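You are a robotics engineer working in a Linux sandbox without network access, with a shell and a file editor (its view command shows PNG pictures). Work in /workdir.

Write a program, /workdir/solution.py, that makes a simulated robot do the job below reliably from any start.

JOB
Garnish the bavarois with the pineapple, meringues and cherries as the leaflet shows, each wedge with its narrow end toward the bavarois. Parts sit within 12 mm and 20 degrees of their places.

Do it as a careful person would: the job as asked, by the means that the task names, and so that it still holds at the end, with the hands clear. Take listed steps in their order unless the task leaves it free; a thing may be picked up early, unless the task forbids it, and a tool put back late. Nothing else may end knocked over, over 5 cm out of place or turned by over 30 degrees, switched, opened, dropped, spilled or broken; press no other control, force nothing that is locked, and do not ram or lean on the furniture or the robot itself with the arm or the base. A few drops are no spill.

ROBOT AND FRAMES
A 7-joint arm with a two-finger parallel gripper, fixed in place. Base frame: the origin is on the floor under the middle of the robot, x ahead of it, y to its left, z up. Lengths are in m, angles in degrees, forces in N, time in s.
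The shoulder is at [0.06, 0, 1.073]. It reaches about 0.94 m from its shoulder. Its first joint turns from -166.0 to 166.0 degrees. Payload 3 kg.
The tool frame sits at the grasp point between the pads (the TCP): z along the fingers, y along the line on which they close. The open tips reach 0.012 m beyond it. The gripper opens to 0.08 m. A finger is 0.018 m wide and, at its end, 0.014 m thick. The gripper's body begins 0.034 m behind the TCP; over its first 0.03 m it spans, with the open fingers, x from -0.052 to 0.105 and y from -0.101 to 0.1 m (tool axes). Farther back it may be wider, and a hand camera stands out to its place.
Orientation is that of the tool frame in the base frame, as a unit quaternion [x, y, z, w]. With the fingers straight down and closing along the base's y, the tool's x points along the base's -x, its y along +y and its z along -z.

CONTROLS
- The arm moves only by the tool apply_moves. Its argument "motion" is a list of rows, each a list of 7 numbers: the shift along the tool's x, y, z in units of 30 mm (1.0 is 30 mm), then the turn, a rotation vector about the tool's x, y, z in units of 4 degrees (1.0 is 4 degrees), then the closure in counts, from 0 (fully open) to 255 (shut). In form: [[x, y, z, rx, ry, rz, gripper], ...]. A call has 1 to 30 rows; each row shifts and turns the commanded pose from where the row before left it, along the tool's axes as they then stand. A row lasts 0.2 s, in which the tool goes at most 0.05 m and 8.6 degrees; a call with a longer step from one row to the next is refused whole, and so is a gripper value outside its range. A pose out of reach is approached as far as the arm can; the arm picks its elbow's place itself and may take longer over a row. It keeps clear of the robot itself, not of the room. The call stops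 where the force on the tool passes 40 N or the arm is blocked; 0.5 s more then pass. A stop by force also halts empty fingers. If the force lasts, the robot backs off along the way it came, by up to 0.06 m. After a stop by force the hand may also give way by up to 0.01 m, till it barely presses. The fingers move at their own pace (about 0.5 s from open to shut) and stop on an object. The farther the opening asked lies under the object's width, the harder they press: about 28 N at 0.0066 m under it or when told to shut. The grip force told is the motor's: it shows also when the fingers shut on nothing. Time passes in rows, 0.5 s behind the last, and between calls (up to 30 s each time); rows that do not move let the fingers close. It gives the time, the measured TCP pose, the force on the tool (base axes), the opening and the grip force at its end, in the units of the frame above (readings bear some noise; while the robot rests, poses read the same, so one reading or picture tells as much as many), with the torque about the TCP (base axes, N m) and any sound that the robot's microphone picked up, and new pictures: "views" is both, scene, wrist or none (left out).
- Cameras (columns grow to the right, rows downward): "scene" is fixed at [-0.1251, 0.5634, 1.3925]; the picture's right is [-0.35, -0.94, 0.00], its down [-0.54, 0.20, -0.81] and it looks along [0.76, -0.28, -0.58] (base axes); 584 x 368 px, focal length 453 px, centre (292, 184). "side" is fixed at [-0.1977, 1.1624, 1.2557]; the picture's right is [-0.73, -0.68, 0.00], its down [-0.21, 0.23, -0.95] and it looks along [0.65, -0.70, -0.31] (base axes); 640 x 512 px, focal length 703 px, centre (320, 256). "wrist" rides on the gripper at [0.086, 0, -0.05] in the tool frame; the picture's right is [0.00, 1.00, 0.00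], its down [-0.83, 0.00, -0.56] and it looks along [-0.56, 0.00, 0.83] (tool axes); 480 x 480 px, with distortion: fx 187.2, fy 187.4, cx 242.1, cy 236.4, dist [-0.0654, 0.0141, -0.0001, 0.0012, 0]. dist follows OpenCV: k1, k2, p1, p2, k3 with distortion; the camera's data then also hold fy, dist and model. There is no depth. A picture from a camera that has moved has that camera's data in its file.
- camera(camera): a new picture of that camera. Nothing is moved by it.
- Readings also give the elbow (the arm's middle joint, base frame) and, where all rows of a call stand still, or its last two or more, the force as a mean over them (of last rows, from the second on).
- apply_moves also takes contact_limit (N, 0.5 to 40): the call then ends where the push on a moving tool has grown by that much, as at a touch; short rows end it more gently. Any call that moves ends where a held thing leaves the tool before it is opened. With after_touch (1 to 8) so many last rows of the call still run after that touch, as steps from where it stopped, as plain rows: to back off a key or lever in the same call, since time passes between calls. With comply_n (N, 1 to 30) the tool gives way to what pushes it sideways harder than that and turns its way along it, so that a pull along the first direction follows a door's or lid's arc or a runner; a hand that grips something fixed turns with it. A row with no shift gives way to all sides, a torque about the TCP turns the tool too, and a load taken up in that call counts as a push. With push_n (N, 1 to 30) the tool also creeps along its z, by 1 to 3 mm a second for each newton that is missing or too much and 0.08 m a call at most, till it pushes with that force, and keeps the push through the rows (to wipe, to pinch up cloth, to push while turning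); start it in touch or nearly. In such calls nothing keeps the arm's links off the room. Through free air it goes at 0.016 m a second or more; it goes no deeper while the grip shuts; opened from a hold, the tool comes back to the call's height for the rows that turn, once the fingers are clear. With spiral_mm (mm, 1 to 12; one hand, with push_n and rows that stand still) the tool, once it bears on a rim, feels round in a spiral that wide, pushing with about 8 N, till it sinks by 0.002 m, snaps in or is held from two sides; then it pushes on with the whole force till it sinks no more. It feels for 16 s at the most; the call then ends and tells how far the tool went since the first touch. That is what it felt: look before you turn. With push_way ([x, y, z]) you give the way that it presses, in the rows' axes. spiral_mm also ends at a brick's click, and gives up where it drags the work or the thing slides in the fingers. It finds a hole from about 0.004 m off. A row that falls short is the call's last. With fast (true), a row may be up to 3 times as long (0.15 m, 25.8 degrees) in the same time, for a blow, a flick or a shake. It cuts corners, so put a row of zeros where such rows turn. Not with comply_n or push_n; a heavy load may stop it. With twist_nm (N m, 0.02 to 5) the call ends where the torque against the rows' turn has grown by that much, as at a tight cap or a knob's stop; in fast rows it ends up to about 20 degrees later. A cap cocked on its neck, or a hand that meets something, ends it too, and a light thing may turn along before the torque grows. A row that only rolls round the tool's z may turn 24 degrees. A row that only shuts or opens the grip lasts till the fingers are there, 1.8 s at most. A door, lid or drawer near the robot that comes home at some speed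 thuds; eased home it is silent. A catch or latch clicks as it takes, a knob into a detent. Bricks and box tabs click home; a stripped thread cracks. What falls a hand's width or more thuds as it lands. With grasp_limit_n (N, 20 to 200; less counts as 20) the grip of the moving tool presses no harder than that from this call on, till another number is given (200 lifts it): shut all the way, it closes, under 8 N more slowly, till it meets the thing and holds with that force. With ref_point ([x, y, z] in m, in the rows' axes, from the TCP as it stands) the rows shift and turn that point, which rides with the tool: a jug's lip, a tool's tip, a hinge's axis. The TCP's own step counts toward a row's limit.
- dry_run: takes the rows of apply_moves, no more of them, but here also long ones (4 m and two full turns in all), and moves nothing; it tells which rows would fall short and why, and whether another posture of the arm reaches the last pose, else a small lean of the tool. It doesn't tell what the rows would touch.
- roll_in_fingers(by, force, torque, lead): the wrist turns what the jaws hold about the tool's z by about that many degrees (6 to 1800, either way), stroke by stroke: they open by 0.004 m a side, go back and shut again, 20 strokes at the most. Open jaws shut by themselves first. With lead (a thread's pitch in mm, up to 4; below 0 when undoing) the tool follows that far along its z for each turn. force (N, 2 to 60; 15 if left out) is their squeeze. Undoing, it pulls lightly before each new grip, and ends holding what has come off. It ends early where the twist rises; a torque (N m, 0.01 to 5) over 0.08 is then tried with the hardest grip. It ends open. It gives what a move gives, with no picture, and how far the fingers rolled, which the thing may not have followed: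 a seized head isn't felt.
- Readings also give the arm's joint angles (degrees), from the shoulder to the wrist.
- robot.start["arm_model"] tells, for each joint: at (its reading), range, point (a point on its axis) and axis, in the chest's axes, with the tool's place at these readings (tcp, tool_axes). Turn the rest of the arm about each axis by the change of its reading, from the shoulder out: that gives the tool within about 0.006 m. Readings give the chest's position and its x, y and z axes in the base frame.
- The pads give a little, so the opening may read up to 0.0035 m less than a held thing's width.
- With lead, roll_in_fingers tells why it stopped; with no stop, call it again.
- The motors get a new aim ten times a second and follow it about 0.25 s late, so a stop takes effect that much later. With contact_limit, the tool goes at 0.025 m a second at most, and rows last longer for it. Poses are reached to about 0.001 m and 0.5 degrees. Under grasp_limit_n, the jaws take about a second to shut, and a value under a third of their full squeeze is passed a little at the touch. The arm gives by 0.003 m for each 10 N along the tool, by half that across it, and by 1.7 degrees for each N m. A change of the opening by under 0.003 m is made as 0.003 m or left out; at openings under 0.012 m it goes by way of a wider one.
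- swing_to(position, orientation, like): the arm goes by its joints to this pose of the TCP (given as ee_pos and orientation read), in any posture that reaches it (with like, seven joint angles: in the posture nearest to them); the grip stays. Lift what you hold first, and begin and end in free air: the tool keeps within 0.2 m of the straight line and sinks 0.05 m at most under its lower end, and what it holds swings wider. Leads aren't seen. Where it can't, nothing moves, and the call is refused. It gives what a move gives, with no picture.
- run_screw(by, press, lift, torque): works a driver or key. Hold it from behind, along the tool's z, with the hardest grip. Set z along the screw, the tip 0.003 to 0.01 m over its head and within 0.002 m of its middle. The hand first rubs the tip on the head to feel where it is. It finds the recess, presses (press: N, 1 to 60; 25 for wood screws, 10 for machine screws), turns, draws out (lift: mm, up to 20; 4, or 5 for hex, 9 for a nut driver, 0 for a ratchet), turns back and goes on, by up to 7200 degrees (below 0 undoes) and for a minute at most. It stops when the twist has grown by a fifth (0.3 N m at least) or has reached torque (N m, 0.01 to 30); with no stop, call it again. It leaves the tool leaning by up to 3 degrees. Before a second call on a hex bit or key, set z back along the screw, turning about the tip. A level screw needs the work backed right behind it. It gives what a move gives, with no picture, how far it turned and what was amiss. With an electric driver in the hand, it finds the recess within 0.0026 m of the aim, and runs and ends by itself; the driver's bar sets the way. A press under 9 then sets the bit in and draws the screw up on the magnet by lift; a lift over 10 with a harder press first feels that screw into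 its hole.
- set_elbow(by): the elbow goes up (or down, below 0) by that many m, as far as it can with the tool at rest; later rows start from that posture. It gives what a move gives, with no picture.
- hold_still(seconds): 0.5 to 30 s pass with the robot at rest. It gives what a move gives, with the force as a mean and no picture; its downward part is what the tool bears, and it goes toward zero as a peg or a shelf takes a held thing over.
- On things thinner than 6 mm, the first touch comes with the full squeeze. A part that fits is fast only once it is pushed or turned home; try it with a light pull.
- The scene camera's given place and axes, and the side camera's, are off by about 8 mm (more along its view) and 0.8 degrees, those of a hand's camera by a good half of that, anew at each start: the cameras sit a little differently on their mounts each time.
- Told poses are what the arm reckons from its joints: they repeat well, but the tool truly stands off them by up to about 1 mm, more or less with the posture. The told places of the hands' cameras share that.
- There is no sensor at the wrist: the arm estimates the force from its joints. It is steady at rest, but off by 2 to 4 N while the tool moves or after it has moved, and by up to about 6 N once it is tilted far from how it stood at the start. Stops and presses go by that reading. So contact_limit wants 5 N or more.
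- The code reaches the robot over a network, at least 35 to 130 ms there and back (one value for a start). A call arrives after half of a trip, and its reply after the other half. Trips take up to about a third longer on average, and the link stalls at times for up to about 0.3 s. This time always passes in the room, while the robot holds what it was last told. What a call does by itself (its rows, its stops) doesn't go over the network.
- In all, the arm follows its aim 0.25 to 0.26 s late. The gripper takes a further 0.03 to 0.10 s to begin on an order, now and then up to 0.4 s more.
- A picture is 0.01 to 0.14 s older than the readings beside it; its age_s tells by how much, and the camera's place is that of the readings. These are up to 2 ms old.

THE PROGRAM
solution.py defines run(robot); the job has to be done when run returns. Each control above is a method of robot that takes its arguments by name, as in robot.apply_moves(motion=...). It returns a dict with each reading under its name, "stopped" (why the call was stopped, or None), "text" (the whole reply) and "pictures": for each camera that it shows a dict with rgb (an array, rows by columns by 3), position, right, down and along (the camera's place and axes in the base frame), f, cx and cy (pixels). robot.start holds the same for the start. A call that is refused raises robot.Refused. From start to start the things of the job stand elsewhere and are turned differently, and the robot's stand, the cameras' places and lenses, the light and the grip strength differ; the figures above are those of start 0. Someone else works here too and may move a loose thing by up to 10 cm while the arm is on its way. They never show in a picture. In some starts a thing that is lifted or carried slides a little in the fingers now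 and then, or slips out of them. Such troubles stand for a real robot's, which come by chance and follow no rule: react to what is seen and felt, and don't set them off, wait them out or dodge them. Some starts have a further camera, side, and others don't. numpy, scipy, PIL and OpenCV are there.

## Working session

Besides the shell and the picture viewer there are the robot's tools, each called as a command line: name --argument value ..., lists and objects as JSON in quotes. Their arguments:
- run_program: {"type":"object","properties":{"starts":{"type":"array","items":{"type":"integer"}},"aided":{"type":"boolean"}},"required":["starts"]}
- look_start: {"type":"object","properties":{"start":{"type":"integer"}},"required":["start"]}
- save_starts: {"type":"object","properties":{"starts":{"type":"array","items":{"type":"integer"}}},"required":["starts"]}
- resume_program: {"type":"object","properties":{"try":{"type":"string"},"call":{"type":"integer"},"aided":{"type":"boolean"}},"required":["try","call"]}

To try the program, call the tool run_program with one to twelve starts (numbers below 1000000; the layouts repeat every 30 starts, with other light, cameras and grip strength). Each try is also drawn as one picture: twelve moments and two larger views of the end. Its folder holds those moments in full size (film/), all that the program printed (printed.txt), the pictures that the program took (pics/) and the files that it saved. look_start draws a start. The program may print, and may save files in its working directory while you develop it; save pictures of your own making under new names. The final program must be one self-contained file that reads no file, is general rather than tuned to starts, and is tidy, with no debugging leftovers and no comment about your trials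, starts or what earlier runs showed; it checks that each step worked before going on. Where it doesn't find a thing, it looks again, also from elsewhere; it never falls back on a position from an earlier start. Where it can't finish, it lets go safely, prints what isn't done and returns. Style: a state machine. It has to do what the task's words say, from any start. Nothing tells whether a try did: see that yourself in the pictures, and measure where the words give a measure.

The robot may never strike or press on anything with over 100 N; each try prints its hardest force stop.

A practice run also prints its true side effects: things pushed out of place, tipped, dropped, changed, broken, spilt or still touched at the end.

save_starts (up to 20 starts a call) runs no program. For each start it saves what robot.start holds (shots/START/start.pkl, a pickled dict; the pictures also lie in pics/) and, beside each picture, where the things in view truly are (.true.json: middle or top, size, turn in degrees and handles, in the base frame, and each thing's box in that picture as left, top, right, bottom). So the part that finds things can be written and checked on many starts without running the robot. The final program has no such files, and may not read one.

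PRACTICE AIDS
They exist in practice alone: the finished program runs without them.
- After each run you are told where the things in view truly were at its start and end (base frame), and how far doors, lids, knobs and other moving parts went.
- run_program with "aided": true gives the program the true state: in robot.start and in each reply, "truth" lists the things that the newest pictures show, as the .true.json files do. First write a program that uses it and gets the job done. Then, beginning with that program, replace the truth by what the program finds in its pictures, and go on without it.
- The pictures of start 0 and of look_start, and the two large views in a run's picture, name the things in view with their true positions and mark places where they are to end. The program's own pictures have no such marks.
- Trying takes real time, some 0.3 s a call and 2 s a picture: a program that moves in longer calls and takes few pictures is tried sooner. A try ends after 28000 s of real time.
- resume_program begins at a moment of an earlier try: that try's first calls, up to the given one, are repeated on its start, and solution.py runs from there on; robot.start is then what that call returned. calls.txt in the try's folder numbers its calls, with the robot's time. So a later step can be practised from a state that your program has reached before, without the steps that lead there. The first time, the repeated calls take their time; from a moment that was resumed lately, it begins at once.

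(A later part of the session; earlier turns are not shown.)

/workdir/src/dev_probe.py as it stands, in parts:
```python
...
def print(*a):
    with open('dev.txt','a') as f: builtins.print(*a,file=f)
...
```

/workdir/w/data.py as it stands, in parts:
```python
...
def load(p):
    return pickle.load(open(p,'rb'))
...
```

run_program --starts '[3024,3025,40515,62722,73829,95413]' --aided true

```text
start 3024: the program ran to its end; ended at 1321 s after 595 calls; force stops 0; side effects: none; picture: runs/059_start3024/film.png
truly, at the start (base frame, m): pineapple ring middle [0.427, 0.495, 0.751], turned -36.0 degrees; pineapple wedge middle [0.375, 0.347, 0.752], turned -16.0 degrees; meringue middle [0.885, 0.059, 0.757], turned -36.0 degrees; cocktail cherry middle [0.815, -0.037, 0.753], turned -36.0 degrees; pineapple wedge middle [0.302, 0.401, 0.752], turned 64.0 degrees; meringue middle [0.813, 0.112, 0.757], turned -36.0 degrees; cocktail cherry middle [0.742, 0.016, 0.753], turned -36.0 degrees; pineapple wedge middle [0.417, 0.405, 0.752], turned 169.0 degrees; meringue middle [0.848, 0.009, 0.757], turned -36.0 degrees; cocktail cherry middle [0.783, -0.08, 0.753], turned -36.0 degrees; pineapple wedge middle [0.345, 0.459, 0.752], turned -96.0 degrees; meringue middle [0.776, 0.062, 0.757], turned -36.0 degrees; cocktail cherry middle [0.711, -0.026, 0.753], turned -36.0 degrees; bavarois middle [0.589, 0.214, 0.779], turned -45.0 degrees
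truly, at the end (base frame, m): pineapple ring middle [0.588, 0.214, 0.825], turned -22.0 degrees; pineapple wedge middle [0.351, 0.403, 0.768], turned -178.0 degrees; meringue middle [0.587, 0.115, 0.761], turned 22.0 degrees; cocktail cherry middle [0.548, 0.214, 0.822], turned -52.0 degrees; pineapple wedge middle [0.657, 0.282, 0.756], turned 46.0 degrees; meringue middle [0.49, 0.214, 0.761], turned 61.0 degrees; cocktail cherry middle [0.631, 0.214, 0.822], turned -59.0 degrees; pineapple wedge middle [0.36, 0.406, 0.752], turned 1.0 degrees; meringue middle [0.685, 0.213, 0.761], turned 144.0 degrees; cocktail cherry middle [0.588, 0.172, 0.822], turned 15.0 degrees; pineapple wedge middle [0.656, 0.144, 0.756], turned -45.0 degrees; meringue middle [0.589, 0.31, 0.761], turned 91.0 degrees; cocktail cherry middle [0.666, 0.177, 0.758], turned -93.0 degrees; baking tray middle [0.799, 0.017, 0.746], turned -36.0 degrees; bavarois middle [0.589, 0.214, 0.779], turned -45.0 degrees
Not done; still to be placed: 2 of 4 (wedge), 1 of 4 (cherry).

start 3025: the program ran to its end; ended at 640 s after 380 calls; force stops 0; side effects: none; picture: runs/059_start3025/film.png
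truly, at the start (base frame, m): pineapple ring middle [0.531, 0.026, 0.751], turned -78.0 degrees; pineapple wedge middle [0.395, -0.05, 0.752], turned -58.0 degrees; meringue middle [0.554, -0.589, 0.757], turned -88.0 degrees; cocktail cherry middle [0.435, -0.592, 0.753], turned -88.0 degrees; pineapple wedge middle [0.375, 0.038, 0.752], turned 22.0 degrees; meringue middle [0.552, -0.499, 0.757], turned -88.0 degrees; cocktail cherry middle [0.433, -0.502, 0.753], turned -88.0 degrees; pineapple wedge middle [0.465, -0.035, 0.752], turned 127.0 degrees; meringue middle [0.492, -0.591, 0.757], turned -88.0 degrees; cocktail cherry middle [0.382, -0.594, 0.753], turned -88.0 degrees; pineapple wedge middle [0.446, 0.053, 0.752], turned -138.0 degrees; meringue middle [0.49, -0.501, 0.757], turned -88.0 degrees; cocktail cherry middle [0.38, -0.504, 0.753], turned -88.0 degrees; baking tray middle [0.458, 0.01, 0.746], turned -78.0 degrees; leaflet middle [0.758, -0.155, 0.873], turned -100.0 degrees; bavarois middle [0.468, -0.265, 0.779], turned -90.0 degrees
truly, at the end (base frame, m): pineapple ring middle [0.464, -0.264, 0.825], turned 146.0 degrees; pineapple wedge middle [0.469, -0.166, 0.756], turned 89.0 degrees; meringue middle [0.401, -0.196, 0.761], turned 17.0 degrees; cocktail cherry middle [0.439, -0.235, 0.823], turned 166.0 degrees; pineapple wedge middle [0.467, -0.361, 0.756], turned -91.0 degrees; meringue middle [0.537, -0.333, 0.761], turned 92.0 degrees; cocktail cherry middle [0.498, -0.235, 0.822], turned -14.0 degrees; pineapple wedge middle [0.565, -0.265, 0.756], turned -1.0 degrees; meringue middle [0.536, -0.197, 0.761], turned -81.0 degrees; cocktail cherry middle [0.498, -0.294, 0.822], turned -119.0 degrees; pineapple wedge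 middle [0.37, -0.264, 0.756], turned 179.0 degrees; meringue middle [0.4, -0.333, 0.761], turned 174.0 degrees; cocktail cherry middle [0.438, -0.294, 0.822], turned 159.0 degrees; bavarois middle [0.468, -0.265, 0.779], turned -90.0 degrees; baking tray middle [0.468, -0.546, 0.746], turned -88.0 degrees; leaflet middle [0.758, -0.155, 0.873], turned -100.0 degrees
The bavarois is garnished.

start 40515: the program ran to its end; ended at 696 s after 438 calls; force stops 0; side effects: none; picture: runs/059_start40515/film.png
truly, at the start (base frame, m): pineapple ring middle [0.488, 0.567, 0.751], turned -57.0 degrees; pineapple wedge middle [0.387, 0.448, 0.752], turned -37.0 degrees; meringue middle [0.913, 0.166, 0.757], turned -40.0 degrees; cocktail cherry middle [0.836, 0.075, 0.753], turned -40.0 degrees; pineapple wedge middle [0.338, 0.523, 0.752], turned 43.0 degrees; meringue middle [0.844, 0.224, 0.757], turned -40.0 degrees; cocktail cherry middle [0.767, 0.133, 0.753], turned -40.0 degrees; pineapple wedge middle [0.447, 0.487, 0.752], turned 148.0 degrees; meringue middle [0.873, 0.119, 0.757], turned -40.0 degrees; cocktail cherry middle [0.802, 0.034, 0.753], turned -40.0 degrees; pineapple wedge middle [0.398, 0.562, 0.752], turned -117.0 degrees; meringue middle [0.804, 0.176, 0.757], turned -40.0 degrees; cocktail cherry middle [0.733, 0.092, 0.753], turned -40.0 degrees
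truly, at the end (base frame, m): pineapple ring middle [0.621, 0.317, 0.825], turned -125.0 degrees; pineapple wedge middle [0.556, 0.39, 0.756], turned 135.0 degrees; meringue middle [0.624, 0.223, 0.761], turned 42.0 degrees; cocktail cherry middle [0.625, 0.278, 0.822], turned -94.0 degrees; pineapple wedge middle [0.691, 0.255, 0.756], turned -42.0 degrees; meringue middle [0.721, 0.321, 0.761], turned 41.0 degrees; cocktail cherry middle [0.666, 0.321, 0.822], turned -64.0 degrees; pineapple wedge middle [0.556, 0.254, 0.756], turned -136.0 degrees; meringue middle [0.526, 0.322, 0.761], turned -40.0 degrees; cocktail cherry middle [0.582, 0.321, 0.822], turned -84.0 degrees; pineapple wedge middle [0.695, 0.391, 0.756], turned 45.0 degrees; meringue middle [0.625, 0.418, 0.761], turned -61.0 degrees; cocktail cherry middle [0.624, 0.361, 0.823], turned 12.0 degrees; bavarois middle [0.624, 0.32, 0.779], turned -45.0 degrees; baking tray middle [0.425, 0.526, 0.746], turned -57.0 degrees; leaflet middle [0.667, 0.701, 0.873], turned -45.0 degrees
The bavarois is garnished.

start 62722: the program ran to its end; ended at 1524 s after 483 calls; force stops 0; side effects: none; picture: runs/059_start62722/film.png
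truly, at the start (base frame, m): pineapple ring middle [0.011, 0.645, 0.751], turned 5.0 degrees; pineapple wedge middle [0.069, 0.499, 0.752], turned 25.0 degrees; meringue middle [0.608, 0.64, 0.757], turned 0.0 degrees; cocktail cherry middle [0.608, 0.521, 0.753], turned 0.0 degrees; pineapple wedge middle [-0.02, 0.491, 0.752], turned 105.0 degrees; meringue middle [0.518, 0.641, 0.757], turned 0.0 degrees; cocktail cherry middle [0.518, 0.522, 0.753], turned 0.0 degrees; pineapple wedge middle [0.063, 0.571, 0.752], turned -150.0 degrees; meringue middle [0.608, 0.578, 0.757], turned 0.0 degrees; cocktail cherry middle [0.607, 0.468, 0.753], turned 0.0 degrees; pineapple wedge middle [-0.027, 0.563, 0.752], turned -55.0 degrees; meringue middle [0.518, 0.579, 0.757], turned 0.0 degrees; cocktail cherry middle [0.517, 0.469, 0.753], turned 0.0 degrees; baking tray middle [0.018, 0.57, 0.746], turned 5.0 degrees; bavarois middle [0.315, 0.568, 0.779], turned 0.0 degrees
truly, at the end (base frame, m): pineapple ring middle [0.011, 0.645, 0.751], turned 5.0 degrees; pineapple wedge middle [0.315, 0.665, 0.756], turned 89.0 degrees; meringue middle [0.608, 0.64, 0.757], turned 0.0 degrees; cocktail cherry middle [0.608, 0.521, 0.753], turned 0.0 degrees; pineapple wedge middle [0.412, 0.568, 0.756], turned -2.0 degrees; meringue middle [0.518, 0.641, 0.757], turned 0.0 degrees; cocktail cherry middle [0.518, 0.522, 0.753], turned 0.0 degrees; pineapple wedge middle [0.218, 0.569, 0.756], turned 179.0 degrees; meringue middle [0.608, 0.578, 0.757], turned 0.0 degrees; cocktail cherry middle [0.607, 0.468, 0.753], turned 0.0 degrees; pineapple wedge middle [0.314, 0.469, 0.756], turned -88.0 degrees; meringue middle [0.066, 0.542, 0.757], turned 58.0 degrees; cocktail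 cherry middle [0.517, 0.469, 0.753], turned 0.0 degrees; bavarois middle [0.315, 0.568, 0.779], turned 0.0 degrees; baking tray middle [0.563, 0.556, 0.746], turned 0.0 degrees; leaflet middle [0.159, 0.837, 0.873], turned -5.0 degrees
Not done; still to be placed: 1 of 4 (wedge), 4 of 4 (meringue), 1 of 1 (ring), 4 of 4 (cherry).

start 73829: the program ran to its end; ended at 672 s after 393 calls; force stops 0; side effects: none; picture: runs/059_start73829/film.png
truly, at the start (base frame, m): pineapple ring middle [0.417, 0.478, 0.751], turned -35.0 degrees; pineapple wedge middle [0.366, 0.33, 0.752], turned -15.0 degrees; meringue middle [0.887, 0.058, 0.757], turned -40.0 degrees; cocktail cherry middle [0.811, -0.034, 0.753], turned -40.0 degrees; pineapple wedge middle [0.293, 0.382, 0.752], turned 65.0 degrees; meringue middle [0.818, 0.115, 0.757], turned -40.0 degrees; cocktail cherry middle [0.742, 0.024, 0.753], turned -40.0 degrees; pineapple wedge middle [0.408, 0.388, 0.752], turned 170.0 degrees; meringue middle [0.848, 0.01, 0.757], turned -40.0 degrees; cocktail cherry middle [0.777, -0.075, 0.753], turned -40.0 degrees; pineapple wedge middle [0.335, 0.44, 0.752], turned -95.0 degrees; meringue middle [0.778, 0.068, 0.757], turned -40.0 degrees; cocktail cherry middle [0.708, -0.017, 0.753], turned -40.0 degrees; bavarois middle [0.589, 0.214, 0.779], turned -45.0 degrees; baking tray middle [0.373, 0.417, 0.746], turned -35.0 degrees
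truly, at the end (base frame, m): pineapple ring middle [0.589, 0.215, 0.825], turned -58.0 degrees; pineapple wedge middle [0.519, 0.284, 0.756], turned 135.0 degrees; meringue middle [0.59, 0.117, 0.761], turned 20.0 degrees; cocktail cherry middle [0.589, 0.256, 0.822], turned 36.0 degrees; pineapple wedge middle [0.657, 0.284, 0.756], turned 46.0 degrees; meringue middle [0.685, 0.216, 0.761], turned -121.0 degrees; cocktail cherry middle [0.547, 0.213, 0.823], turned 8.0 degrees; pineapple wedge middle [0.659, 0.147, 0.756], turned -45.0 degrees; meringue middle [0.491, 0.214, 0.761], turned -32.0 degrees; cocktail cherry middle [0.631, 0.215, 0.822], turned -75.0 degrees; pineapple wedge middle [0.521, 0.147, 0.756], turned -133.0 degrees; meringue middle [0.588, 0.313, 0.761], turned 45.0 degrees; cocktail cherry middle [0.59, 0.173, 0.822], turned 14.0 degrees; bavarois middle [0.589, 0.214, 0.779], turned -45.0 degrees; baking tray middle [0.798, 0.021, 0.746], turned -40.0 degrees; baking tray middle [0.373, 0.417, 0.746], turned -35.0 degrees
The bavarois is garnished.

start 95413: the program ran to its end; ended at 589 s after 391 calls; force stops 0; side effects: none; picture: runs/059_start95413/film.png
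truly, at the start (base frame, m): pineapple ring middle [0.063, 0.523, 0.751], turned -7.0 degrees; pineapple wedge middle [0.09, 0.369, 0.752], turned 13.0 degrees; meringue middle [0.63, 0.528, 0.757], turned -6.0 degrees; cocktail cherry middle [0.617, 0.41, 0.753], turned -6.0 degrees; pineapple wedge middle [0.0, 0.379, 0.752], turned 93.0 degrees; meringue middle [0.541, 0.538, 0.757], turned -6.0 degrees; cocktail cherry middle [0.527, 0.42, 0.753], turned -6.0 degrees; pineapple wedge middle [0.098, 0.44, 0.752], turned -162.0 degrees; meringue middle [0.623, 0.466, 0.757], turned -6.0 degrees; cocktail cherry middle [0.611, 0.357, 0.753], turned -6.0 degrees; pineapple wedge middle [0.009, 0.451, 0.752], turned -67.0 degrees; meringue middle [0.534, 0.476, 0.757], turned -6.0 degrees; cocktail cherry middle [0.521, 0.367, 0.753], turned -6.0 degrees
truly, at the end (base frame, m): pineapple ring middle [0.316, 0.468, 0.825], turned 16.0 degrees; pineapple wedge middle [0.413, 0.467, 0.756], turned -1.0 degrees; meringue middle [0.385, 0.398, 0.761], turned 68.0 degrees; cocktail cherry middle [0.345, 0.438, 0.822], turned 30.0 degrees; pineapple wedge middle [0.318, 0.566, 0.756], turned 90.0 degrees; meringue middle [0.245, 0.4, 0.761], turned 114.0 degrees; cocktail cherry middle [0.286, 0.438, 0.822], turned -26.0 degrees; pineapple wedge middle [0.217, 0.468, 0.756], turned 178.0 degrees; meringue middle [0.386, 0.538, 0.761], turned -97.0 degrees; cocktail cherry middle [0.286, 0.498, 0.822], turned 60.0 degrees; pineapple wedge middle [0.315, 0.371, 0.756], turned -90.0 degrees; meringue middle [0.247, 0.538, 0.761], turned 83.0 degrees; cocktail cherry middle [0.345, 0.498, 0.822], turned -30.0 degrees; bavarois middle [0.315, 0.468, 0.779], turned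 0.0 degrees; baking tray middle [0.054, 0.449, 0.746], turned -7.0 degrees; leaflet middle [0.176, 0.791, 0.873], turned 4.0 degrees
The bavarois is garnished.
```

```bash
cd /workdir && cp final_058.py solution.py; grep -v "changed by as much" runs/059_start62722/dev.txt | cut -c1-190 | sed -n 4,70p
```

```text
   45   22 choose  > approach wedge [-0.021  0.492  0.744] -> [0.413 0.569 0.748] cost 0.37 lean 20 h 16.4 turn 6 -58
   52   22 approach> align    err [ 0.5 -1.9] y0 n 4414
   54   24 align   > grasp    err [ 0.5 -1.9] y-1 n 4414
   62   26 grasp   > carry    open 25.8/2.2 rel [0.3 0.7 9.2] tilt 0
   67   32 carry   > place    open 25.8/2.4 rel [-0.6  0.2  9. ] tilt 0
   71   33 place   > inspect  
   74   36 inspect > choose   placed [-0.9 -0.7] y-2 n 4414
   74   38 choose  > approach wedge [0.064 0.573 0.744] -> [0.217 0.569 0.748] cost 0.40 lean 20 h 16.4 turn 118 105
   83   38 approach> align    err [ 1.3 -0.7] y0 n 4414
   85   41 align   > grasp    err [ 0.8 -0.7] y-2 n 4414
   93   43 grasp   > carry    open 25.8/1.8 rel [-1.4  0.9  7.4] tilt 0
   DROP at [0.1532, 0.5749, 0.7891] None set()
   ! carry 95.3 [0.1532, 0.5749, 0.7891] [0.6, 0.5, -0.7] 0.0258 0.1 []
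   95   49 carry   > recover  open 25.8/0.1 rel [-66.3 -11.6  15.2] tilt 0
  101   50 recover > choose    n 4414
  101   54 choose  > approach wedge [0.068 0.5   0.744] -> [0.315 0.667 0.748] cost 0.82 lean 15 h 15.9 turn -64 20
  110   54 approach> align    err [-0.3 -1. ] y0 n 4414
  112   56 align   > grasp    err [-0.1 -1.2] y-1 n 4414
  120   58 grasp   > carry    open 25.8/2.4 rel [-0.1  0.1  7.6] tilt 0
  124   64 carry   > place    open 25.8/1.9 rel [ 0.5 -0.3  7.8] tilt 1
  128   65 place   > inspect  
  130   68 inspect > choose   placed [-0.3 -2.1] y-1 n 4414
  130   70 choose  > approach wedge [0.094 0.575 0.744] -> [0.217 0.569 0.748] cost 0.82 lean 30 h 16.9 turn 114 104
  136   70 approach> align    err [ 0.6 -1.1] y2 n 4414
  138   72 align   > grasp    err [ 0.4 -1.1] y0 n 4414
  146   74 grasp   > carry    open 25.8/2.1 rel [-2.2  0.6  8. ] tilt 0
  148   80 carry   > place    open 25.8/2.0 rel [-1.8  0.4  8. ] tilt 1
  153   81 place   > inspect  
  155   84 inspect > choose   placed [ 1.1 -0.5] y-1 n 4414
  155   86 choose  > approach wedge [-0.026  0.564  0.744] -> [0.315 0.471 0.748] cost 0.90 lean -20 h 19.4 turn 24 28
  160   86 approach> align    err [-0.1 -1. ] y2 n 4414
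  162   88 align   > grasp    err [-0.3 -1. ] y2 n 4414
  172   90 grasp   > carry    open 25.5/1.0 rel [ 3.3  0.1 10.1] tilt 0
  176   96 carry   > place    open 25.5/0.9 rel [ 3.2  0.2 10.8] tilt 0
  180   97 place   > inspect  
  183  100 inspect > choose   placed [-0.5 -2.1] y2 n 4414
  183  102 choose  > approach meringue [0.517 0.58  0.744] -> [0.245 0.5   0.748] cost 0.55 lean 15 h 16.9 turn 75 155
  190  102 approach> align    err [ 1.6 -1.3] n 4414
  192  104 align   > grasp    err [ 1.6 -1.1] n 4414
  206  106 grasp   > carry    open 27.5/1.4 rel [2.9 0.1 3.8] tilt 0
   DROP at [0.3698, 0.5549, 0.8498] None set()
   ! carry 209.7 [0.3698, 0.5549, 0.8498] [0.8, -0.5, -0.9] 0.0275 0.1 []
  210  118 carry   > recover  open 27.5/0.1 rel [ 22.7 -12.1  81.7] tilt 0
  216  119 recover > choose    n 3414
  216  123 choose  > search   
  274  123 search  > choose    n 4314
  274  143 choose  > approach wedge [0.293 0.623 0.818] -> [0.413 0.569 0.748] cost 0.63 lean -25 h 16.7 turn 50 121
  282  143 approach> choose   err [22.4 42. ] y149 n 3314
  282  145 choose  > search   
  372  145 search  > choose    n 4314
  372  167 choose  > approach wedge [0.292 0.623 0.818] -> [0.413 0.569 0.748] cost 1.13 lean -25 h 16.7 turn 46 121
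  381  167 approach> choose   err [23.2 42. ] y153 n 3314
  381  169 choose  > search   
  496  169 search  > choose    n 4314
  496  196 choose  > approach wedge [0.292 0.623 0.818] -> [0.413 0.569 0.748] cost 1.37 lean 40 h 17.0 turn -130 -58
  511  196 approach> choose   err [23.1 42. ] y150 n 3314
  511  199 choose  > search   
  633  199 search  > choose    n 4414
  633  226 choose  > approach wedge [0.292 0.623 0.818] -> [0.413 0.569 0.748] cost 1.63 lean -25 h 16.7 turn 46 121
  642  226 approach> choose   err [23.2 42. ] y153 n 3414
  642  228 choose  > search   
  738  228 search  > choose    n 4414
  738  256 choose  > approach wedge [0.293 0.623 0.818] -> [0.413 0.569 0.748] cost 1.74 lean 40 h 17.0 turn -129 -58
  752  256 approach> choose   err [22.  41.6] y149 n 3414
  752  259 choose  > search   
  850  259 search  > choose    n 4414
  850  286 choose  > approach wedge [0.293 0.623 0.818] -> [0.063 0.577 0.744] cost 0.76 lean 0 h 14.0 turn -42 27
```

```bash
cd /workdir && grep -v "changed by as much" runs/059_start3024/dev.txt | grep -v "place   > insp\|> align\|> grasp" | cut -c1-170 | sed -n 4,45p
```

```text
   44   21 choose  > approach wedge [0.3   0.399 0.744] -> [0.658 0.281 0.748] cost 0.34 lean 20 h 16.4 turn 5 19
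   61   25 grasp   > carry    open 26.3/1.9 rel [-0.9  0.6  9.3] tilt 0
   65   31 carry   > place    open 26.3/2.0 rel [-1.4 -0.1  8.2] tilt 0
   71   35 inspect > choose   placed [-0.9  0.9] y2 n 4414
   71   37 choose  > approach wedge [0.418 0.404 0.744] -> [0.519 0.282 0.748] cost 0.41 lean 20 h 16.4 turn 117 102
   88   41 grasp   > carry    open 25.9/3.1 rel [-0.4 -1.5  9.2] tilt 0
   90   47 carry   > place    open 25.9/3.6 rel [-0.3 -1.1  9.8] tilt 1
   97   51 inspect > choose   placed [ 1.7 -0.3] y2 n 4414
   97   53 choose  > approach wedge [0.374 0.346 0.744] -> [0.657 0.143 0.748] cost 0.41 lean 20 h 16.4 turn -64 -58
  115   57 grasp   > carry    open 25.5/3.3 rel [-1.4  1.4  7.8] tilt 0
   DROP at [0.574, 0.2363, 0.8491] None set()
   ! carry 118.2 [0.574, 0.2363, 0.8491] [-0.2, 1.8, 0.1] 0.0255 0.0 []
  118   63 carry   > recover  open 25.5/0.0 rel [28.2  7.5 91.4] tilt 20
  124   64 recover > choose    n 3414
  124   68 choose  > search   
  250   68 search  > choose    n 3414
  250  117 choose  > approach wedge [0.344 0.456 0.744] -> [0.657 0.143 0.748] cost 0.88 lean -20 h 19.4 turn 24 121
  272  122 grasp   > carry    open 26.3/2.3 rel [-0.8 -0.1 12. ] tilt 0
  276  128 carry   > place    open 26.3/2.1 rel [-0.  -0.8 11.2] tilt 0
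  283  132 inspect > choose   placed [-0.7  1.5] y1 n 3414
  283  134 choose  > search   
  425  134 search  > choose    n 3414
  425  186 choose  > approach meringue [0.774 0.061 0.744] -> [0.589 0.31  0.748] cost 0.41 lean 20 h 17.4 turn 85 58
  448  190 grasp   > carry    open 27.4/1.1 rel [-2.3 -0.2  3.7] tilt 0
   DROP at [0.7115, 0.1764, 0.8495] None set()
   ! carry 450.1 [0.7115, 0.1764, 0.8495] [0.8, -1.1, 0.2] 0.0274 0.0 ['heard: thud']
  450  199 carry   > recover  open 27.4/0.0 rel [ 14.9 -18.5 108.3] tilt 0
  456  200 recover > choose    n 3414
  456  204 choose  > approach meringue [0.846 0.007 0.744] -> [0.686 0.212 0.748] cost 0.51 lean 20 h 17.4 turn 179 -19
  490  208 grasp   > carry    open 26.3/2.5 rel [ 2.  -1.2  5.6] tilt 0
  497  223 carry   > place    open 26.3/2.9 rel [0.4 1.7 5. ] tilt 0
  505  227 inspect > choose   placed [-1.   1.4] n 3414
  505  230 choose  > approach wedge [0.521 0.283 0.748] -> [0.361 0.405 0.744] cost 1.43 lean 25 h 16.7 turn 114 -42
  521  230 approach> choose   err [ 0.1 -0.7] y-100 n 3414
  521  232 choose  > approach wedge [0.523 0.279 0.748] -> [0.326 0.432 0.744] cost 2.34 lean -20 h 19.4 turn -75 77
  538  232 approach> choose   err [-2.4  3. ] y-180 n 3414
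  538  235 choose  > approach meringue [0.81  0.112 0.744] -> [0.49  0.213 0.748] cost 0.67 lean 15 h 16.9 turn 73 153
  560  240 grasp   > carry    open 27.4/1.0 rel [-1.3  0.3  2.7] tilt 0
  564  249 carry   > place    open 27.4/0.8 rel [ 0.1 -0.2  3.6] tilt 0
  571  253 inspect > choose   placed [-0.   0.7] n 3414
  571  255 choose  > approach wedge [0.521 0.283 0.748] -> [0.361 0.405 0.744] cost 2.34 lean 25 h 16.7 turn 112 -43
  584  255 approach> choose   err [ 0.4 -0.7] y-98 n 3414
```

```bash
cd /workdir && cat src/c_view.py
```

```text
# --------------------------------------------------------------------------
# Pictures
# --------------------------------------------------------------------------

def smooth(image, sigma):
    return cv2.GaussianBlur(image, (0, 0), sigma)


def ramp(values, low, high):
    return np.clip((values - low) / (high - low), 0.0, 1.0)


def closed(image, span):
    """The image with dark gaps up to so many pixels wide filled in."""
    return cv2.morphologyEx(image, cv2.MORPH_CLOSE, cv2.getStructuringElement(cv2.MORPH_ELLIPSE, (int(span) | 1,) * 2))


def over_ground(values, low, high, span):
    """How far each pixel's value lies over the median round it, which is taken to be between low and high."""
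    ground = cv2.medianBlur(np.uint8(255 * ramp(values, low, high)), span)
    return values - low - ground * np.float32((high - low) / 255)


def pixels_at(image, pixels, fill=0.0):
    """The image's values at (column, row) pairs."""
    flat = np.ascontiguousarray(pixels.reshape(-1, pixels.shape[-2], 2), np.float32)
    values = cv2.remap(image, flat, None, cv2.INTER_LINEAR, borderMode=cv2.BORDER_CONSTANT, borderValue=fill)
    return values.reshape(pixels.shape[:-1])


def level_grid(middle, half, cell):
    """A square of points round the middle, at its height."""
    steps = cell * np.arange(-round(half / cell), round(half / cell) + 1)
    x, y = np.meshgrid(steps, steps)
    return middle + np.dstack([x, y, np.zeros_like(x)])


def ring_mean(image, inner, outer, cell):
    """For each cell of a level grid, the mean over a ring round it."""
    radius = level_distance(level_grid(np.zeros(3), outer, cell), np.zeros(3))
    kernel = ((radius >= inner) & (radius <= outer)).astype(np.float32)
    return cv2.filter2D(image, -1, kernel / kernel.sum())


def peak(scores):
    return np.unravel_index(np.argmax(scores), scores.shape)


class View:
    """A picture, its camera's geometry and its colours as logarithms, which shade does not change.

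    mount: how far the camera truly sits from its told place, as a shift and a turn in its own axes.
    """

    def __init__(self, picture, mount=np.zeros(6)):
        self.picture = picture
        self.mounted(mount)
        channels = np.log(smooth(np.asarray(picture["rgb"], np.float32), 0.6) + 4.0)
        self.light = channels[..., 1].copy()
        self.red, self.blue = channels[..., 0] - self.light, channels[..., 2] - self.light
        self.clear = np.ones_like(self.light)

    def mounted(self, mount):
        told = np.column_stack([self.picture[axis] for axis in ("right", "down", "along")])
        self.position = np.asarray(self.picture["position"]) + told @ mount[:3]
        self.axes = told @ Rotation.from_rotvec(mount[3:], degrees=True).as_matrix()
        return self

    def project(self, points):
        """The pixels of these points; those outside the lens's field land outside the picture."""
        local = (points - self.position) @ self.axes
        ahead = local[..., 2] > 0.4 * np.linalg.norm(local, axis=-1)
        depth = np.where(ahead, local[..., 2], 1.0)
        x, y = local[..., 0] / depth, local[..., 1] / depth
        lens = self.picture
        if lens.get("dist") is not None:
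            k1, k2, p1, p2, k3 = lens["dist"]
            r2 = x * x + y * y
            gain = 1 + r2 * (k1 + r2 * (k2 + r2 * k3))
            x, y = (x * gain + 2 * p1 * x * y + p2 * (r2 + 2 * x * x),
                    y * gain + 2 * p2 * x * y + p1 * (r2 + 2 * y * y))
        pixels = np.stack([lens["f"] * x + lens["cx"], lens.get("fy", lens["f"]) * y + lens["cy"]], axis=-1)
        return np.where(ahead[..., None], pixels, -1000.0)

    def sample(self, image, points, fill=0.0):
        return pixels_at(image, self.project(points), fill)

    def cover(self, points):
        """Mark what lies behind the convex body with these points as hidden."""
        pixels = self.project(points)
        pixels = pixels[pixels[:, 0] > -1000.0]
        if len(pixels) >= 3:
            cv2.fillConvexPoly(self.clear, cv2.convexHull(np.round(pixels).astype(np.int32)), 0.0)


FINGER_SHADE = np.vstack([box_points([-0.011, 0.011], [-0.002, 0.017], [0.014, -0.008]),
                          box_points([-0.012, 0.012], [0.004, 0.034], [-0.036])])
BODY_SHADE = box_points([-0.01, 0.023], np.linspace(-0.1, 0.1, 21), [-0.033, -0.06])


def wrist_view(reading, mount):
    """The hand camera's picture, with what the hand itself hides marked."""
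    view = View(reading["pictures"]["wrist"], mount)
    axes = Rotation.from_quat(reading["orientation"]).as_matrix()
    finger = FINGER_SHADE + [0.0, reading["opening"] / 2, 0.0]
    for points in (finger, finger * [1, -1, 1], BODY_SHADE):
        view.cover(np.asarray(reading["ee_pos"]) + points @ axes.T)
    return view


# --------------------------------------------------------------------------
# Finding the plate, the leaflet and the trays
# --------------------------------------------------------------------------

PLATE_SCORE = 0.009


def find_plate(view, middle, half):
    """The likeliest middle of a teal plate under a yellow top, with its score."""
    cell = 0.004
    grid = level_grid(at_height(middle, PLATE_RIM_Z), half + 0.16, cell)
    teal = view.sample(np.clip(view.blue - view.red, -0.3, 0.15), grid, -0.2)
    yellow = view.sample(np.clip(-view.blue - 0.15, 0.0, 0.27) * view.clear, grid + (TOP_Z - PLATE_RIM_Z) * UP)
    rim = ring_mean(teal, 0.105, 0.13, cell) - ring_mean(teal, 0.135, 0.16, cell)
    scores = np.maximum(rim, 0.0) * ring_mean(yellow, 0.0, 0.058, cell) * (level_distance(grid, middle) < half)
    return scores.max(), at_height(grid[peak(scores)], 0.0)


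def find_hollows(view, middle):
    """The plate's site and the pixels of the four hollows' middles, or None."""
    cell, rim = 0.0005, 0.010
    grid = level_grid(at_height(middle, TOP_Z), 0.085, cell)
    orange = ramp(view.sample(view.red - view.blue, grid), 0.0, 1.6)
    spots = ring_mean(orange, 0.0, 0.008, cell) - ring_mean(orange, 0.012, 0.016, cell)
    middles = level_grid(grid[len(grid) // 2, len(grid) // 2], 0.025, 0.001)
    pattern = HOLLOW_RADIUS * unit(np.arange(0.0, 90.0, 1.5)[:, None] + 90.0 * np.arange(4))
    cells = (middles[:, :, None, None] + pattern - grid[0, 0])[..., :2] / cell
    scores = np.sort(pixels_at(spots, cells.reshape(len(middles), -1, 2)).reshape(cells.shape[:-1]))[..., :3].mean(-1)
    row, column, turn = peak(scores)
    if scores.max() < 0.08:
        return None
    circle = unit(np.arange(0.0, 360.0, 7.5))
    pixels = []
    for hollow in middles[row, column] + pattern[turn]:
        for half, step in ((0.005, 0.0005), (0.0006, 0.0001)):
            tries = level_grid(hollow, half, step)
            outer, inner = (view.sample(view.light, tries[:, :, None] + (rim + out) * circle)
                            for out in (0.0008, -0.0008))
            hollow = tries[peak(np.tanh(np.abs(outer - inner) / 0.12).mean(axis=-1))]
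        pixels.append(view.project(hollow))
    return Site(at_height(middles[row, column], 0.0), bearing(pattern[turn, 0])), np.array(pixels)


def calibrate(sightings):
    """The hand camera's mount and the plate's site that fit the hollows in all views, and the misfit in pixels."""
    guess = sightings[0][1]

    def misfit(values):
        errors = []
        for view, site, pixels in sightings:
            yaw = values[8] + 90.0 * round((site.yaw - guess.yaw) / 90.0)
            hollows = [*values[6:8], TOP_Z] + HOLLOW_RADIUS * unit(yaw + 90.0 * np.arange(4))
            errors.append((view.mounted(values[:6]).project(hollows) - pixels).ravel() / 0.5)
        return np.concatenate(errors + [values[:3] / 0.004, values[3:6] / 0.4])

    fit = least_squares(misfit, [*np.zeros(6), *guess.pos[:2], guess.yaw], loss="soft_l1",
                        x_scale=[0.001] * 3 + [0.3] * 3 + [0.001] * 2 + [1.0])
    return fit.x[:6], Site(at_height(fit.x[6:8], 0.0), fit.x[8]), 0.5 * np.median(np.abs(fit.fun[:-6]))


LEAFLET_PLATES = ((-0.1535, 0.190, 0.045, 0.0335),     # the drawn plates: middle and half axes on its face
                  (-0.026, 0.071, 0.0685, 0.051),
                  (0.1255, 0.0645, 0.0515, 0.0515))
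LEAFLET_SCORE = 0.05


def leaflet_face(leaflet, marks):
    """The points at these (right, up) marks on the leaflet's face."""
    lean = np.radians(LEAFLET_LEAN)
    upward = np.sin(lean) * unit(leaflet.yaw + 90.0) + np.cos(lean) * UP
    return leaflet.pos + marks[:, :1] * unit(leaflet.yaw) + marks[:, 1:2] * upward


def leaflet_points(leaflet):
    right = np.linspace(-0.5, 0.5, 15) * (LEAFLET_WIDTH + 0.01)
    return leaflet_face(leaflet, box_points(right, np.linspace(0.0, LEAFLET_LENGTH, 11), [0.0]))


def find_leaflet(view, plate):
    """The leaflet's site, from the teal plates drawn on it, with its score."""
    circle = unit(np.arange(0.0, 360.0, 20.0))[:, :2]
    bands = ((0.88, 1.0), (1.15, -0.6), (0.4, -0.4))
    marks = np.vstack([[u, v] + size * circle * [a, b] for u, v, a, b in LEAFLET_PLATES for size, _ in bands])
    weights = np.tile(np.repeat([w for _, w in bands], len(circle)), len(LEAFLET_PLATES)) / (3 * len(circle))
    teal = np.where(view.clear, np.clip(view.blue - view.red, -0.4, 0.1), -0.2).astype(np.float32)

    def best_of(grid, yaw):
        scores = view.sample(teal, leaflet_face(Site(grid.reshape(-1, 1, 3), yaw), marks), -0.2) @ weights
        return scores.max(), Site(grid.reshape(-1, 3)[scores.argmax()], yaw)

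    grid = level_grid(at_height(plate.pos, TABLE_Z + 0.0015), 0.45, 0.01)
    facing = bearing(plate.pos - SHOULDER) - 90.0
    _, site = max((best_of(grid, facing + turn) for turn in np.arange(-75.0, 76.0, 5.0)), key=first)
    grid = level_grid(site.pos, 0.012, 0.002)
    return max((best_of(grid, site.yaw + turn) for turn in np.arange(-5.0, 5.1, 1.0)), key=first)


TRAY_SCORE = 0.5


def find_tray(view, near):
    """The site of the tray round this point, from the sharp lines of its rim, with its score."""
    cell = 0.001
    grid = level_grid(at_height(near, TRAY_RIM_Z - 0.002), 0.28, cell)
    light, seen = view.sample(view.light, grid), view.sample(view.clear, grid)
    seen = cv2.erode(seen, np.ones((7, 7))) > 0.99
    lines = smooth(light, 1.0) - smooth(light, 3.0)
    slopes = [cv2.Sobel(lines, cv2.CV_32F, *order) / 8 for order in ((1, 0), (0, 1))]
    along = np.linspace(-0.85, 0.85, 16)[:, None]

    def best_of(middles, yaw):
        x, y = unit(yaw), unit(yaw + 90.0)
        sides = []
        for across, lengthwise, (reach, length) in ((x, y, TRAY_HALF), (y, x, TRAY_HALF[::-1])):
            crossing = np.abs(slopes[0] * across[0] + slopes[1] * across[1])
            parallel = np.abs(slopes[0] * lengthwise[0] + slopes[1] * lengthwise[1])
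            edge = np.where(seen, np.tanh(np.maximum(crossing - 2 * parallel, 0) / 0.012), 0.3)
            edge = smooth(edge.astype(np.float32), 2.0)
            for side in (-1, 1):
                points = middles[:, :, None] + side * (reach - 0.003) * across + along * length * lengthwise
                sides.append(pixels_at(edge, (points - grid[0, 0])[..., :2] / cell).mean(axis=-1))
        scores = np.mean(sides, axis=0)
        return scores.max(), Site(at_height(middles[peak(scores)], TRAY_Z), yaw)

    middles = level_grid(grid[len(grid) // 2, len(grid) // 2], 0.11, 0.003)
    _, site = max((best_of(middles, yaw) for yaw in np.arange(0.0, 180.0, 3.0)), key=first)
    middles = level_grid(site.pos, 0.004, 0.001)
    return max((best_of(middles, site.yaw + turn) for turn in np.arange(-2.0, 2.1, 0.5)), key=first)


# --------------------------------------------------------------------------
# Finding the garnishes
# --------------------------------------------------------------------------

NEW_SCORES = {WEDGE: 0.22, MERINGUE: 0.19, RING: 0.20, CHERRY: 0.25}
KNOWN_SCORES = {WEDGE: 0.14, MERINGUE: 0.18, RING: 0.06, CHERRY: 0.16}      # enough where such a part was before
SIGHT = 0.34                # parts are made out up to this far from the camera
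FAIR_VIEW, GOOD_VIEW, FULL_VIEW = 0.7, 0.9, 0.98
STANDING_SCORES = {WEDGE: 0.5, MERINGUE: 0.4}       # a part that fits so well upright has not fallen
RIDGES = 8                  # round a meringue
# Bands of its surface: how far they face outward and upward, and rings on them as (radius, height).
CONE = (0.85, 0.52), ((0.0128, 0.008), (0.0115, 0.011), (0.0098, 0.014), (0.008, 0.017), (0.006, 0.02))
BULGE = (0.98, 0.18), ((0.0125, 0.002), (0.0132, 0.005), (0.0128, 0.008), (0.0115, 0.011), (0.0098, 0.014))
FOOT = (0.0, -0.5), ((0.0105, 0.0), (0.0085, 0.0), (0.0065, 0.0))


def likeness(view, kind):
    """How much each pixel has this kind's colour, from 0 to 1. A meringue shares its pale one with the trays."""
    if kind is CHERRY:
        return ramp(view.red + 0.5 * np.minimum(view.blue, 0.0), 0.3, 0.7)
    if kind is MERINGUE:
        pale = ramp(view.blue, -0.65, -0.5) * ramp(view.red, -0.14, -0.06) * (1 - ramp(view.red, 0.35, 0.5))
        return pale * ramp(view.light - np.median(view.light), -1.0, -0.7)
    size = view.picture["f"] * RING.width / (view.position[2] - TRAY_Z)
    span = int(np.clip(2.6 * size, 61, 241)) | 1
    flesh = ramp(over_ground(-view.blue - np.maximum(view.red - 0.4, 0.0), -0.1, 0.6, span), 0.25, 0.65)
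    glare = ramp(over_ground(view.light, 2.5, 5.6, span), 0.0, 0.2) * closed(flesh, min(0.5 * size, 35))
    return closed(np.maximum(flesh, glare), 5)


def outline(view, part, above=0.0, count=48):
    """Evenly spread pixels on the outline of the part above this height, and the outward normals there."""
    points = part.placed(np.maximum(part.kind.hull, [-1.0, -1.0, above]))
    corners = cv2.convexHull(view.project(points).astype(np.float32))[:, 0]
    sides = np.roll(corners, -1, axis=0) - corners
    lengths = np.linalg.norm(sides, axis=1) + 1e-9
    ends = np.cumsum(lengths)
    spread = (np.arange(count) + 0.5) / count * ends[-1]
    side = np.searchsorted(ends, spread)
    forward = sides[side] / lengths[side, None]
    pixels = corners[side] + forward * (spread - ends[side] + lengths[side])[:, None]
    return pixels, forward @ [[0.0, -1.0], [1.0, 0.0]]


def rosette_scores(view, image, part, shifts):
    """For each shift of a meringue, how much its surface there looks pale and ridged; about 1 for a true one."""
    angles = np.arange(0.0, 360.0, 45.0 / RIDGES)
    sight = (view.position - part.pos - 0.014 * UP) @ part.rotation
    ridged, pale = [], []
    for (out, up), rings in (BULGE, FOOT) if part.fallen else (CONE,):
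        facing = (out * unit(angles) + up * UP) @ sight > 0.35 * np.linalg.norm(sight)
        points = part.placed(np.array([r * unit(angles) + z * UP for r, z in rings]))
        pixels = view.project(points + shifts[..., None, None, :])
        light = pixels_at(view.light, pixels)
        ripple = light - (np.roll(light, 4, axis=-1) + np.roll(light, -4, axis=-1)) / 2
        in_step, power = (np.abs(uniform_filter1d(values.mean(axis=-2), 17, mode="wrap"))
                          for values in (ripple * np.exp(1j * RIDGES * np.radians(angles)), ripple ** 2))
        ridged.append((in_step / (np.sqrt(power) + 0.01))[..., facing])
        pale.append(pixels_at(image, pixels).mean(axis=-2)[..., facing])
    ridged, pale = (values.sum(axis=-1) / max(values.shape[-1], 8) for values in (np.dstack(ridged), np.dstack(pale)))
    return ridged / 0.4 * ramp(pale, 0.4, 0.8)


def outline_scores(view, image, part, shifts, above=0.0):
    """For each shift of the part, how well the picture shows its outline there; 1 at best."""
    pixels, normals = outline(view, part, above)
    middle = part.pos + part.kind.height / 2 * UP
    pixels = pixels + (view.project(middle + shifts) - view.project(middle))[..., None, :]

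    def across(channel, out):
        return pixels_at(channel, pixels + out * normals)

    def edge(out):
        steps = [weight * (across(channel, out - 1.3) - across(channel, out + 1.3))
                 for weight, channel in ((1.0, view.light), (2.0, view.red), (2.0, view.blue))]
        return np.tanh(np.linalg.norm(steps, axis=0) / 0.15)

    seen = across(view.clear, 1.0) + 1e-6
    share = np.minimum(seen.mean(axis=-1) / 0.7, 1.0)
    if part.kind is MERINGUE:
        sharpness = np.average((edge(-1.3) + edge(0.3)) / 2 - 0.7 * edge(3.5), axis=-1, weights=seen)
        return share * sharpness * rosette_scores(view, image, part, shifts)
    band = 0.0044 * view.picture["f"] / np.linalg.norm(middle - view.position)
    profile = [across(image, out) for out in np.linspace(-band, band, 8)]
    overhang = 2 * np.mean(profile, axis=0) - 1
    even, square, contrast = (np.average(values, axis=-1, weights=seen)
                              for values in (overhang, overhang ** 2, profile[0] - profile[-1]))
    misfit = np.sqrt(square - 0.75 * even ** 2)     # blur gives an even overhang, which counts less
    return share * (1 - 2 * misfit) * ramp(contrast, 0.35, 0.75)


def expected(part, known):
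    return any(part.matches(other, 0.008, 20.0) for other in known)


def fit_part(view, image, part, known):
    """The part moved and turned to where its outline fits best, with its score."""
    def fit(start, turn, half, step):
        shifts = level_grid(np.zeros(3), half, step)
        turned = replace(start, yaw=wrap(start.yaw + turn))
        scores = outline_scores(view, image, turned, shifts)
        if start.kind is WEDGE and not start.fallen:    # seen at a flat angle, its wet sides mirror the plate
            scores = np.maximum(scores, outline_scores(view, image, turned, shifts, WEDGE.height) - 0.08)
        return scores.max(), replace(turned, pos=start.pos + shifts[peak(scores)])

    def merit(result):      # from some sides a wedge has the same outline either way round
        return result[0] + 0.12 * (part.kind is WEDGE and expected(result[1], known))

    if not part.directed:
        return fit(fit(part, 0.0, 0.015, 0.0015)[1], 0.0, 0.002, 0.0004)
    half, step, turn_step = (0.0075, 0.00125, 10.0) if part.kind is WEDGE else (0.0135, 0.0015, 20.0)
    rough = sorted((fit(part, turn, half, step) for turn in np.arange(0.0, 360.0, turn_step)), key=merit, reverse=True)
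    fine = [fit(guess, turn, 0.0016, 0.0004) for _, guess in rough[:3] for turn in np.arange(-6.0, 6.1, 1.5)]
    return max(fine, key=merit)


def fit_stance(view, image, part, known):
    """Like fit_part, for a part that may have fallen. It is taken to stand unless it clearly fits better lying."""
    kind = part.kind
    score, standing = fit_part(view, image, replace(part, fall=UPRIGHT), known)
    if not kind.falls or score > (KNOWN_SCORES if expected(standing, known) else STANDING_SCORES)[kind]:
        return score, standing
    better, lying = max((fit_part(view, image, replace(part, fall=fall), known) for fall in kind.falls), key=first)
    return max((score, standing), (better - 0.1, lying), key=first)


def likely_spots(view, image, kind, middle, half):
    """Where parts of this kind may stand near middle: patches of their colour, or of edges that run all ways."""
    cell, size = 0.0015, kind.width / 2
    grid = level_grid(middle, half + 0.04, cell)
    pixels = view.project(grid + 0.45 * kind.height * UP)
    plan = pixels_at(image, pixels)
    if kind is MERINGUE:
        slopes = np.gradient(pixels_at(view.light, pixels))
        x, y = slopes * cv2.erode(plan, np.ones((3, 3))) / np.maximum(np.hypot(*slopes), 0.03)
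        xx, xy, yy = (smooth(term, 0.7 * size / cell) for term in (x * x, x * y, y * y))
        scores = xx + yy - np.hypot(xx - yy, 2 * xy)
    else:
        hole = 0.45 * size if kind is RING else 0.0
        scores = ring_mean(plan, hole, size, cell) - 0.7 * ring_mean(plan, 1.5 * size, 1.5 * size + 0.006, cell)
    tops = (scores >= cv2.dilate(scores, np.ones((11, 11)))) & (scores > 0.2) & (level_distance(grid, middle) < half)
    return grid[tops][np.argsort(-scores[tops])[:20]]


def find_parts(view, kind, middle, half, floor=None, known=(), lost=False):
    """Parts of this kind near middle, as (score, part). floor gives the height on which they stand, else middle's."""
    image = likeness(view, kind) * view.clear
    known = [part for part in known if part.kind is kind]
    fresh = [Part(kind, at_height(pos, floor(pos)) if floor else pos)
             for pos in likely_spots(view, image, kind, middle, half)]
    found, wary = [], lost or any(part.fallen for part in known)
    for start in known + fresh:
        if any(level_distance(start.pos, part.pos) < 0.008 for _, part in found):
            continue
        score, part = (fit_stance if wary or start in known else fit_part)(view, image, start, known)
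        if score > (KNOWN_SCORES if expected(part, known) else NEW_SCORES)[kind]:
            found.append((score, part))
    return found


def exposure(view, part):
    """How much of the part the picture would show well, from 0 to 1."""
    offset = part.pos - view.position
    near = 1 - ramp(np.linalg.norm(offset), SIGHT - 0.03, SIGHT + 0.07)
    steep = 1 - ramp(np.hypot(*offset[:2]) / max(-offset[2], 0.001), 1.2, 2.2)
    points = part.pos + revolved([(part.kind.radius, 0.0), (0.7 * part.kind.radius, 0.9 * part.kind.height)])
    return min(near, steep, view.sample(view.clear, points).mean())


def credible(world, score, part):
    """Whether to believe a new find. A tray's rim or corner, or a mark on the floor, may look like a meringue."""
    if part.kind is not MERINGUE or world.tray_margin(part.pos) > 0.028:
        return True
    return score > 0.28 and abs(world.tray_margin(part.pos) - 0.003) > 0.009 and np.hypot(*part.pos[:2]) > STAND_RADIUS


def overlap(a, b):
    return np.linalg.norm(a.pos - b.pos) < 0.35 * (a.kind.width + b.kind.width)


def find_among(view, neighbours, parts):
    """Those of these parts that are there after all, judged by the outline that no neighbour runs into."""
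    images = {part.kind: likeness(view, part.kind) * view.clear for part in parts}
    for other in neighbours:
        view.cover(other.pos + revolved([(other.kind.radius + 0.002, z) for z in (0.0, other.kind.height)]))
    fits = [(part, *fit_part(view, images[part.kind], part, [part])) for part in parts]
    return [fit for part, score, fit in fits if expected(fit, [part]) and score > KNOWN_SCORES[part.kind]]


def observe(world, view):
    """Bring the world's parts into line with a picture of the hand's camera; gives the parts that it shows.

    A part that should be in full view and isn't found is struck off; a half-hidden one is kept as it was.
    """
    found, due = [], []

    def scan(kinds, level, half, floor, parts):
        due.extend(part for part in parts if exposure(view, part) > FULL_VIEW)
        traces = [part for part in world.traces[-6:] if world.lost(part.kind) and abs(part.pos[2] - level[2]) < 0.01]
        known = [part for part in parts + traces if exposure(view, part) > FAIR_VIEW]
        for kind in kinds:
            enough = FAIR_VIEW if world.lost(kind) else GOOD_VIEW
            fits = find_parts(view, kind, level, half, floor, known, world.lost(kind))
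            found.extend((score, part) for score, part in fits
                         if (exposure(view, part) > FAIR_VIEW if expected(part, known)
                             else exposure(view, part) > enough and credible(world, score, part)))

    if world.leaflet:
        view.cover(leaflet_points(world.leaflet))
    on_top = [part for part in world.parts if part.pos[2] > TOP_Z - 0.01]
    if view.position[2] > TOP_Z + 0.04:
        kinds = [kind for kind in STEPS
                 if kind in (RING, CHERRY) or world.lost(kind) or any(part.kind is kind for part in on_top)]
        scan(kinds, at_height(world.plate.pos, TOP_Z), TOP_RADIUS - 0.004, world.top_under, on_top)
    view.cover(world.plate.pos + revolved([(FOOT_RADIUS - 0.002, PLATE_Z), (TOP_RADIUS + 0.001, TOP_Z)]))
    for part in on_top:
        view.cover(part.placed(1.1 * part.kind.hull))
    reach = np.sqrt(max(SIGHT ** 2 - (view.position[2] - TRAY_Z) ** 2, 0.0))
    scan(STEPS, at_height(view.position, TRAY_Z), reach, world.floor_under,
         [part for part in world.parts if part not in on_top])

    def rank(fit):
        score, part = fit
        return part.kind is not RING, part.kind is MERINGUE, not expected(part, world.parts), -score

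    shown = []
    for _, part in sorted(found, key=rank):
        alike = sum(other.kind is part.kind for other in shown)
        if alike < part.kind.count and not any(overlap(part, other) for other in shown):
            shown.append(part)
    shown += find_among(view, shown, [part for part in due if not any(overlap(part, other) for other in shown)])
    unseen = [part for part in world.parts if not any(overlap(part, other) for other in shown)]
    world.parts = shown + [part for part in unseen if part not in due]
    world.traces += [part for part in unseen if part in due]
    return shown


def tray_hints(world, view):
    """Points on the table round which a distant picture shows most pineapple or cherries, the best first."""
    view.cover(world.plate.pos + revolved([(PLATE_RADIUS, PLATE_Z), (TOP_RADIUS, TOP_Z)]))
    if world.leaflet:
        view.cover(leaflet_points(world.leaflet))
    hints = []
    for kind in (WEDGE, CHERRY):
        points = np.array([part.pos for _, part in find_parts(view, kind, at_height(world.plate.pos, TRAY_Z), 0.55)])
        for point in points:
            company = level_distance(points, point) < 0.14
            hints.append((company.sum(), points[company].mean(axis=0)))
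    return [point for _, point in sorted(hints, key=first, reverse=True)]
```

```bash
cd /workdir && cat w/sheet.py; ls w; python3 - <<'E'
import pickle
L=pickle.load(open('/workdir/runs/059_start62722/log.pkl','rb'))
for i in range(118,147):
    t,r=L[i]
    if r.get('pictures'): print(i,t,r['ee_pos'],[ (q['name'][-6:],q['centre'],q['tilt']) for q in r['truth'] if q['name']=='meringue' and q['centre'][0]<0.5])
E
```

```text
# sheet.py RUNDIR i0 i1 : contact sheet of the i0-th to i1-th wrist pictures
import sys,glob,cv2,numpy as np
d=sys.argv[1]; F=sorted(glob.glob(d+'/pics/*_wrist.png'))[int(sys.argv[2]):int(sys.argv[3])]
T={int(l.split()[0]):l.split()[1] for l in open(d+'/calls.txt') if l[0].isdigit()}
I=[]
for k,f in enumerate(F):
    im=cv2.resize(cv2.imread(f)[:400,40:440],(260,260),interpolation=cv2.INTER_AREA); n=int(f.split('/')[-1][:3])
    cv2.putText(im,'%d c%d %ss'%(k+int(sys.argv[2]),n,T.get(n,'')),(3,14),0,0.45,(0,255,255),1); I.append(im)
while len(I)%6: I.append(np.zeros_like(I[0]))
cv2.imwrite('/tmp/m.png',np.vstack([np.hstack(I[i:i+6]) for i in range(0,len(I),6)]))
a.png
b.png
build.py
calib.py
col.py
cyc.py
cyc2.py
data.py
ed.py
endstate.py
forces.py
geo.py
lay.py
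layouts.pkl
leaf.py
leaf2.py
leaf4.pkl
leaf5.pkl
leaf6.pkl
lib.py
lint.py
m.py
meas.py
merstat.py
mk.py
mkaided.py
mkfallen.py
mkprobe.py
mkprobe2.py
mkprobe3.py
mkprobe4.py
mkprobe5.py
mkwedges.py
mont.py
mounts.pkl
moves.py
nips.py
path.py
pin.py
pinches.py
plantest.py
plot.py
raw.py
scene0.png
scene1.png
scene2.png
seq.py
shape.py
sheet.py
show.py
show2.py
showf.py
showfit.py
side.png
slides.py
squeezes.py
sum.py
t_big.py
t_calib.py
t_cand.py
t_fall.py
t_fall2.py
t_feat.py
t_fp.py
t_like.py
t_mer.py
t_mfp.py
t_obs.py
t_parts.py
t_plan.py
t_ref.py
t_ring.py
t_shape.py
t_unwrap.py
t_w2.py
t_wedge.py
tr.py
tr2.py
trial.py
z.py
122 recover [0.2996, 0.5539, 0.874] [('ringue', [0.414, 0.564, 0.777], 0)]
124 search [0.0874, 0.5495, 0.8752] [('ringue', [0.414, 0.564, 0.777], 0)]
127 search [0.0886, 0.55, 0.8329] [('ringue', [0.414, 0.564, 0.777], 0)]
129 search [0.246, 0.5623, 0.9428] [('ringue', [0.414, 0.564, 0.777], 0)]
131 search [-0.0391, 0.5334, 0.8729] [('ringue', [0.414, 0.564, 0.777], 0)]
134 search [0.4931, 0.5737, 0.8729] [('ringue', [0.414, 0.564, 0.777], 0)]
136 search [0.2958, 0.6325, 0.8467] [('ringue', [0.414, 0.564, 0.777], 0)]
138 search [0.1565, 0.5646, 0.8339] [('ringue', [0.414, 0.564, 0.777], 0)]
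140 search [0.2121, 0.4177, 0.8335] [('ringue', [0.414, 0.564, 0.777], 0)]
142 search [0.386, 0.4661, 0.8343] [('ringue', [0.414, 0.564, 0.777], 0)]
144 hover [0.2935, 0.6211, 0.9351] [('ringue', [0.414, 0.564, 0.777], 0)]
146 search [0.2479, 0.6769, 0.8739] [('ringue', [0.414, 0.564, 0.777], 0)]
```

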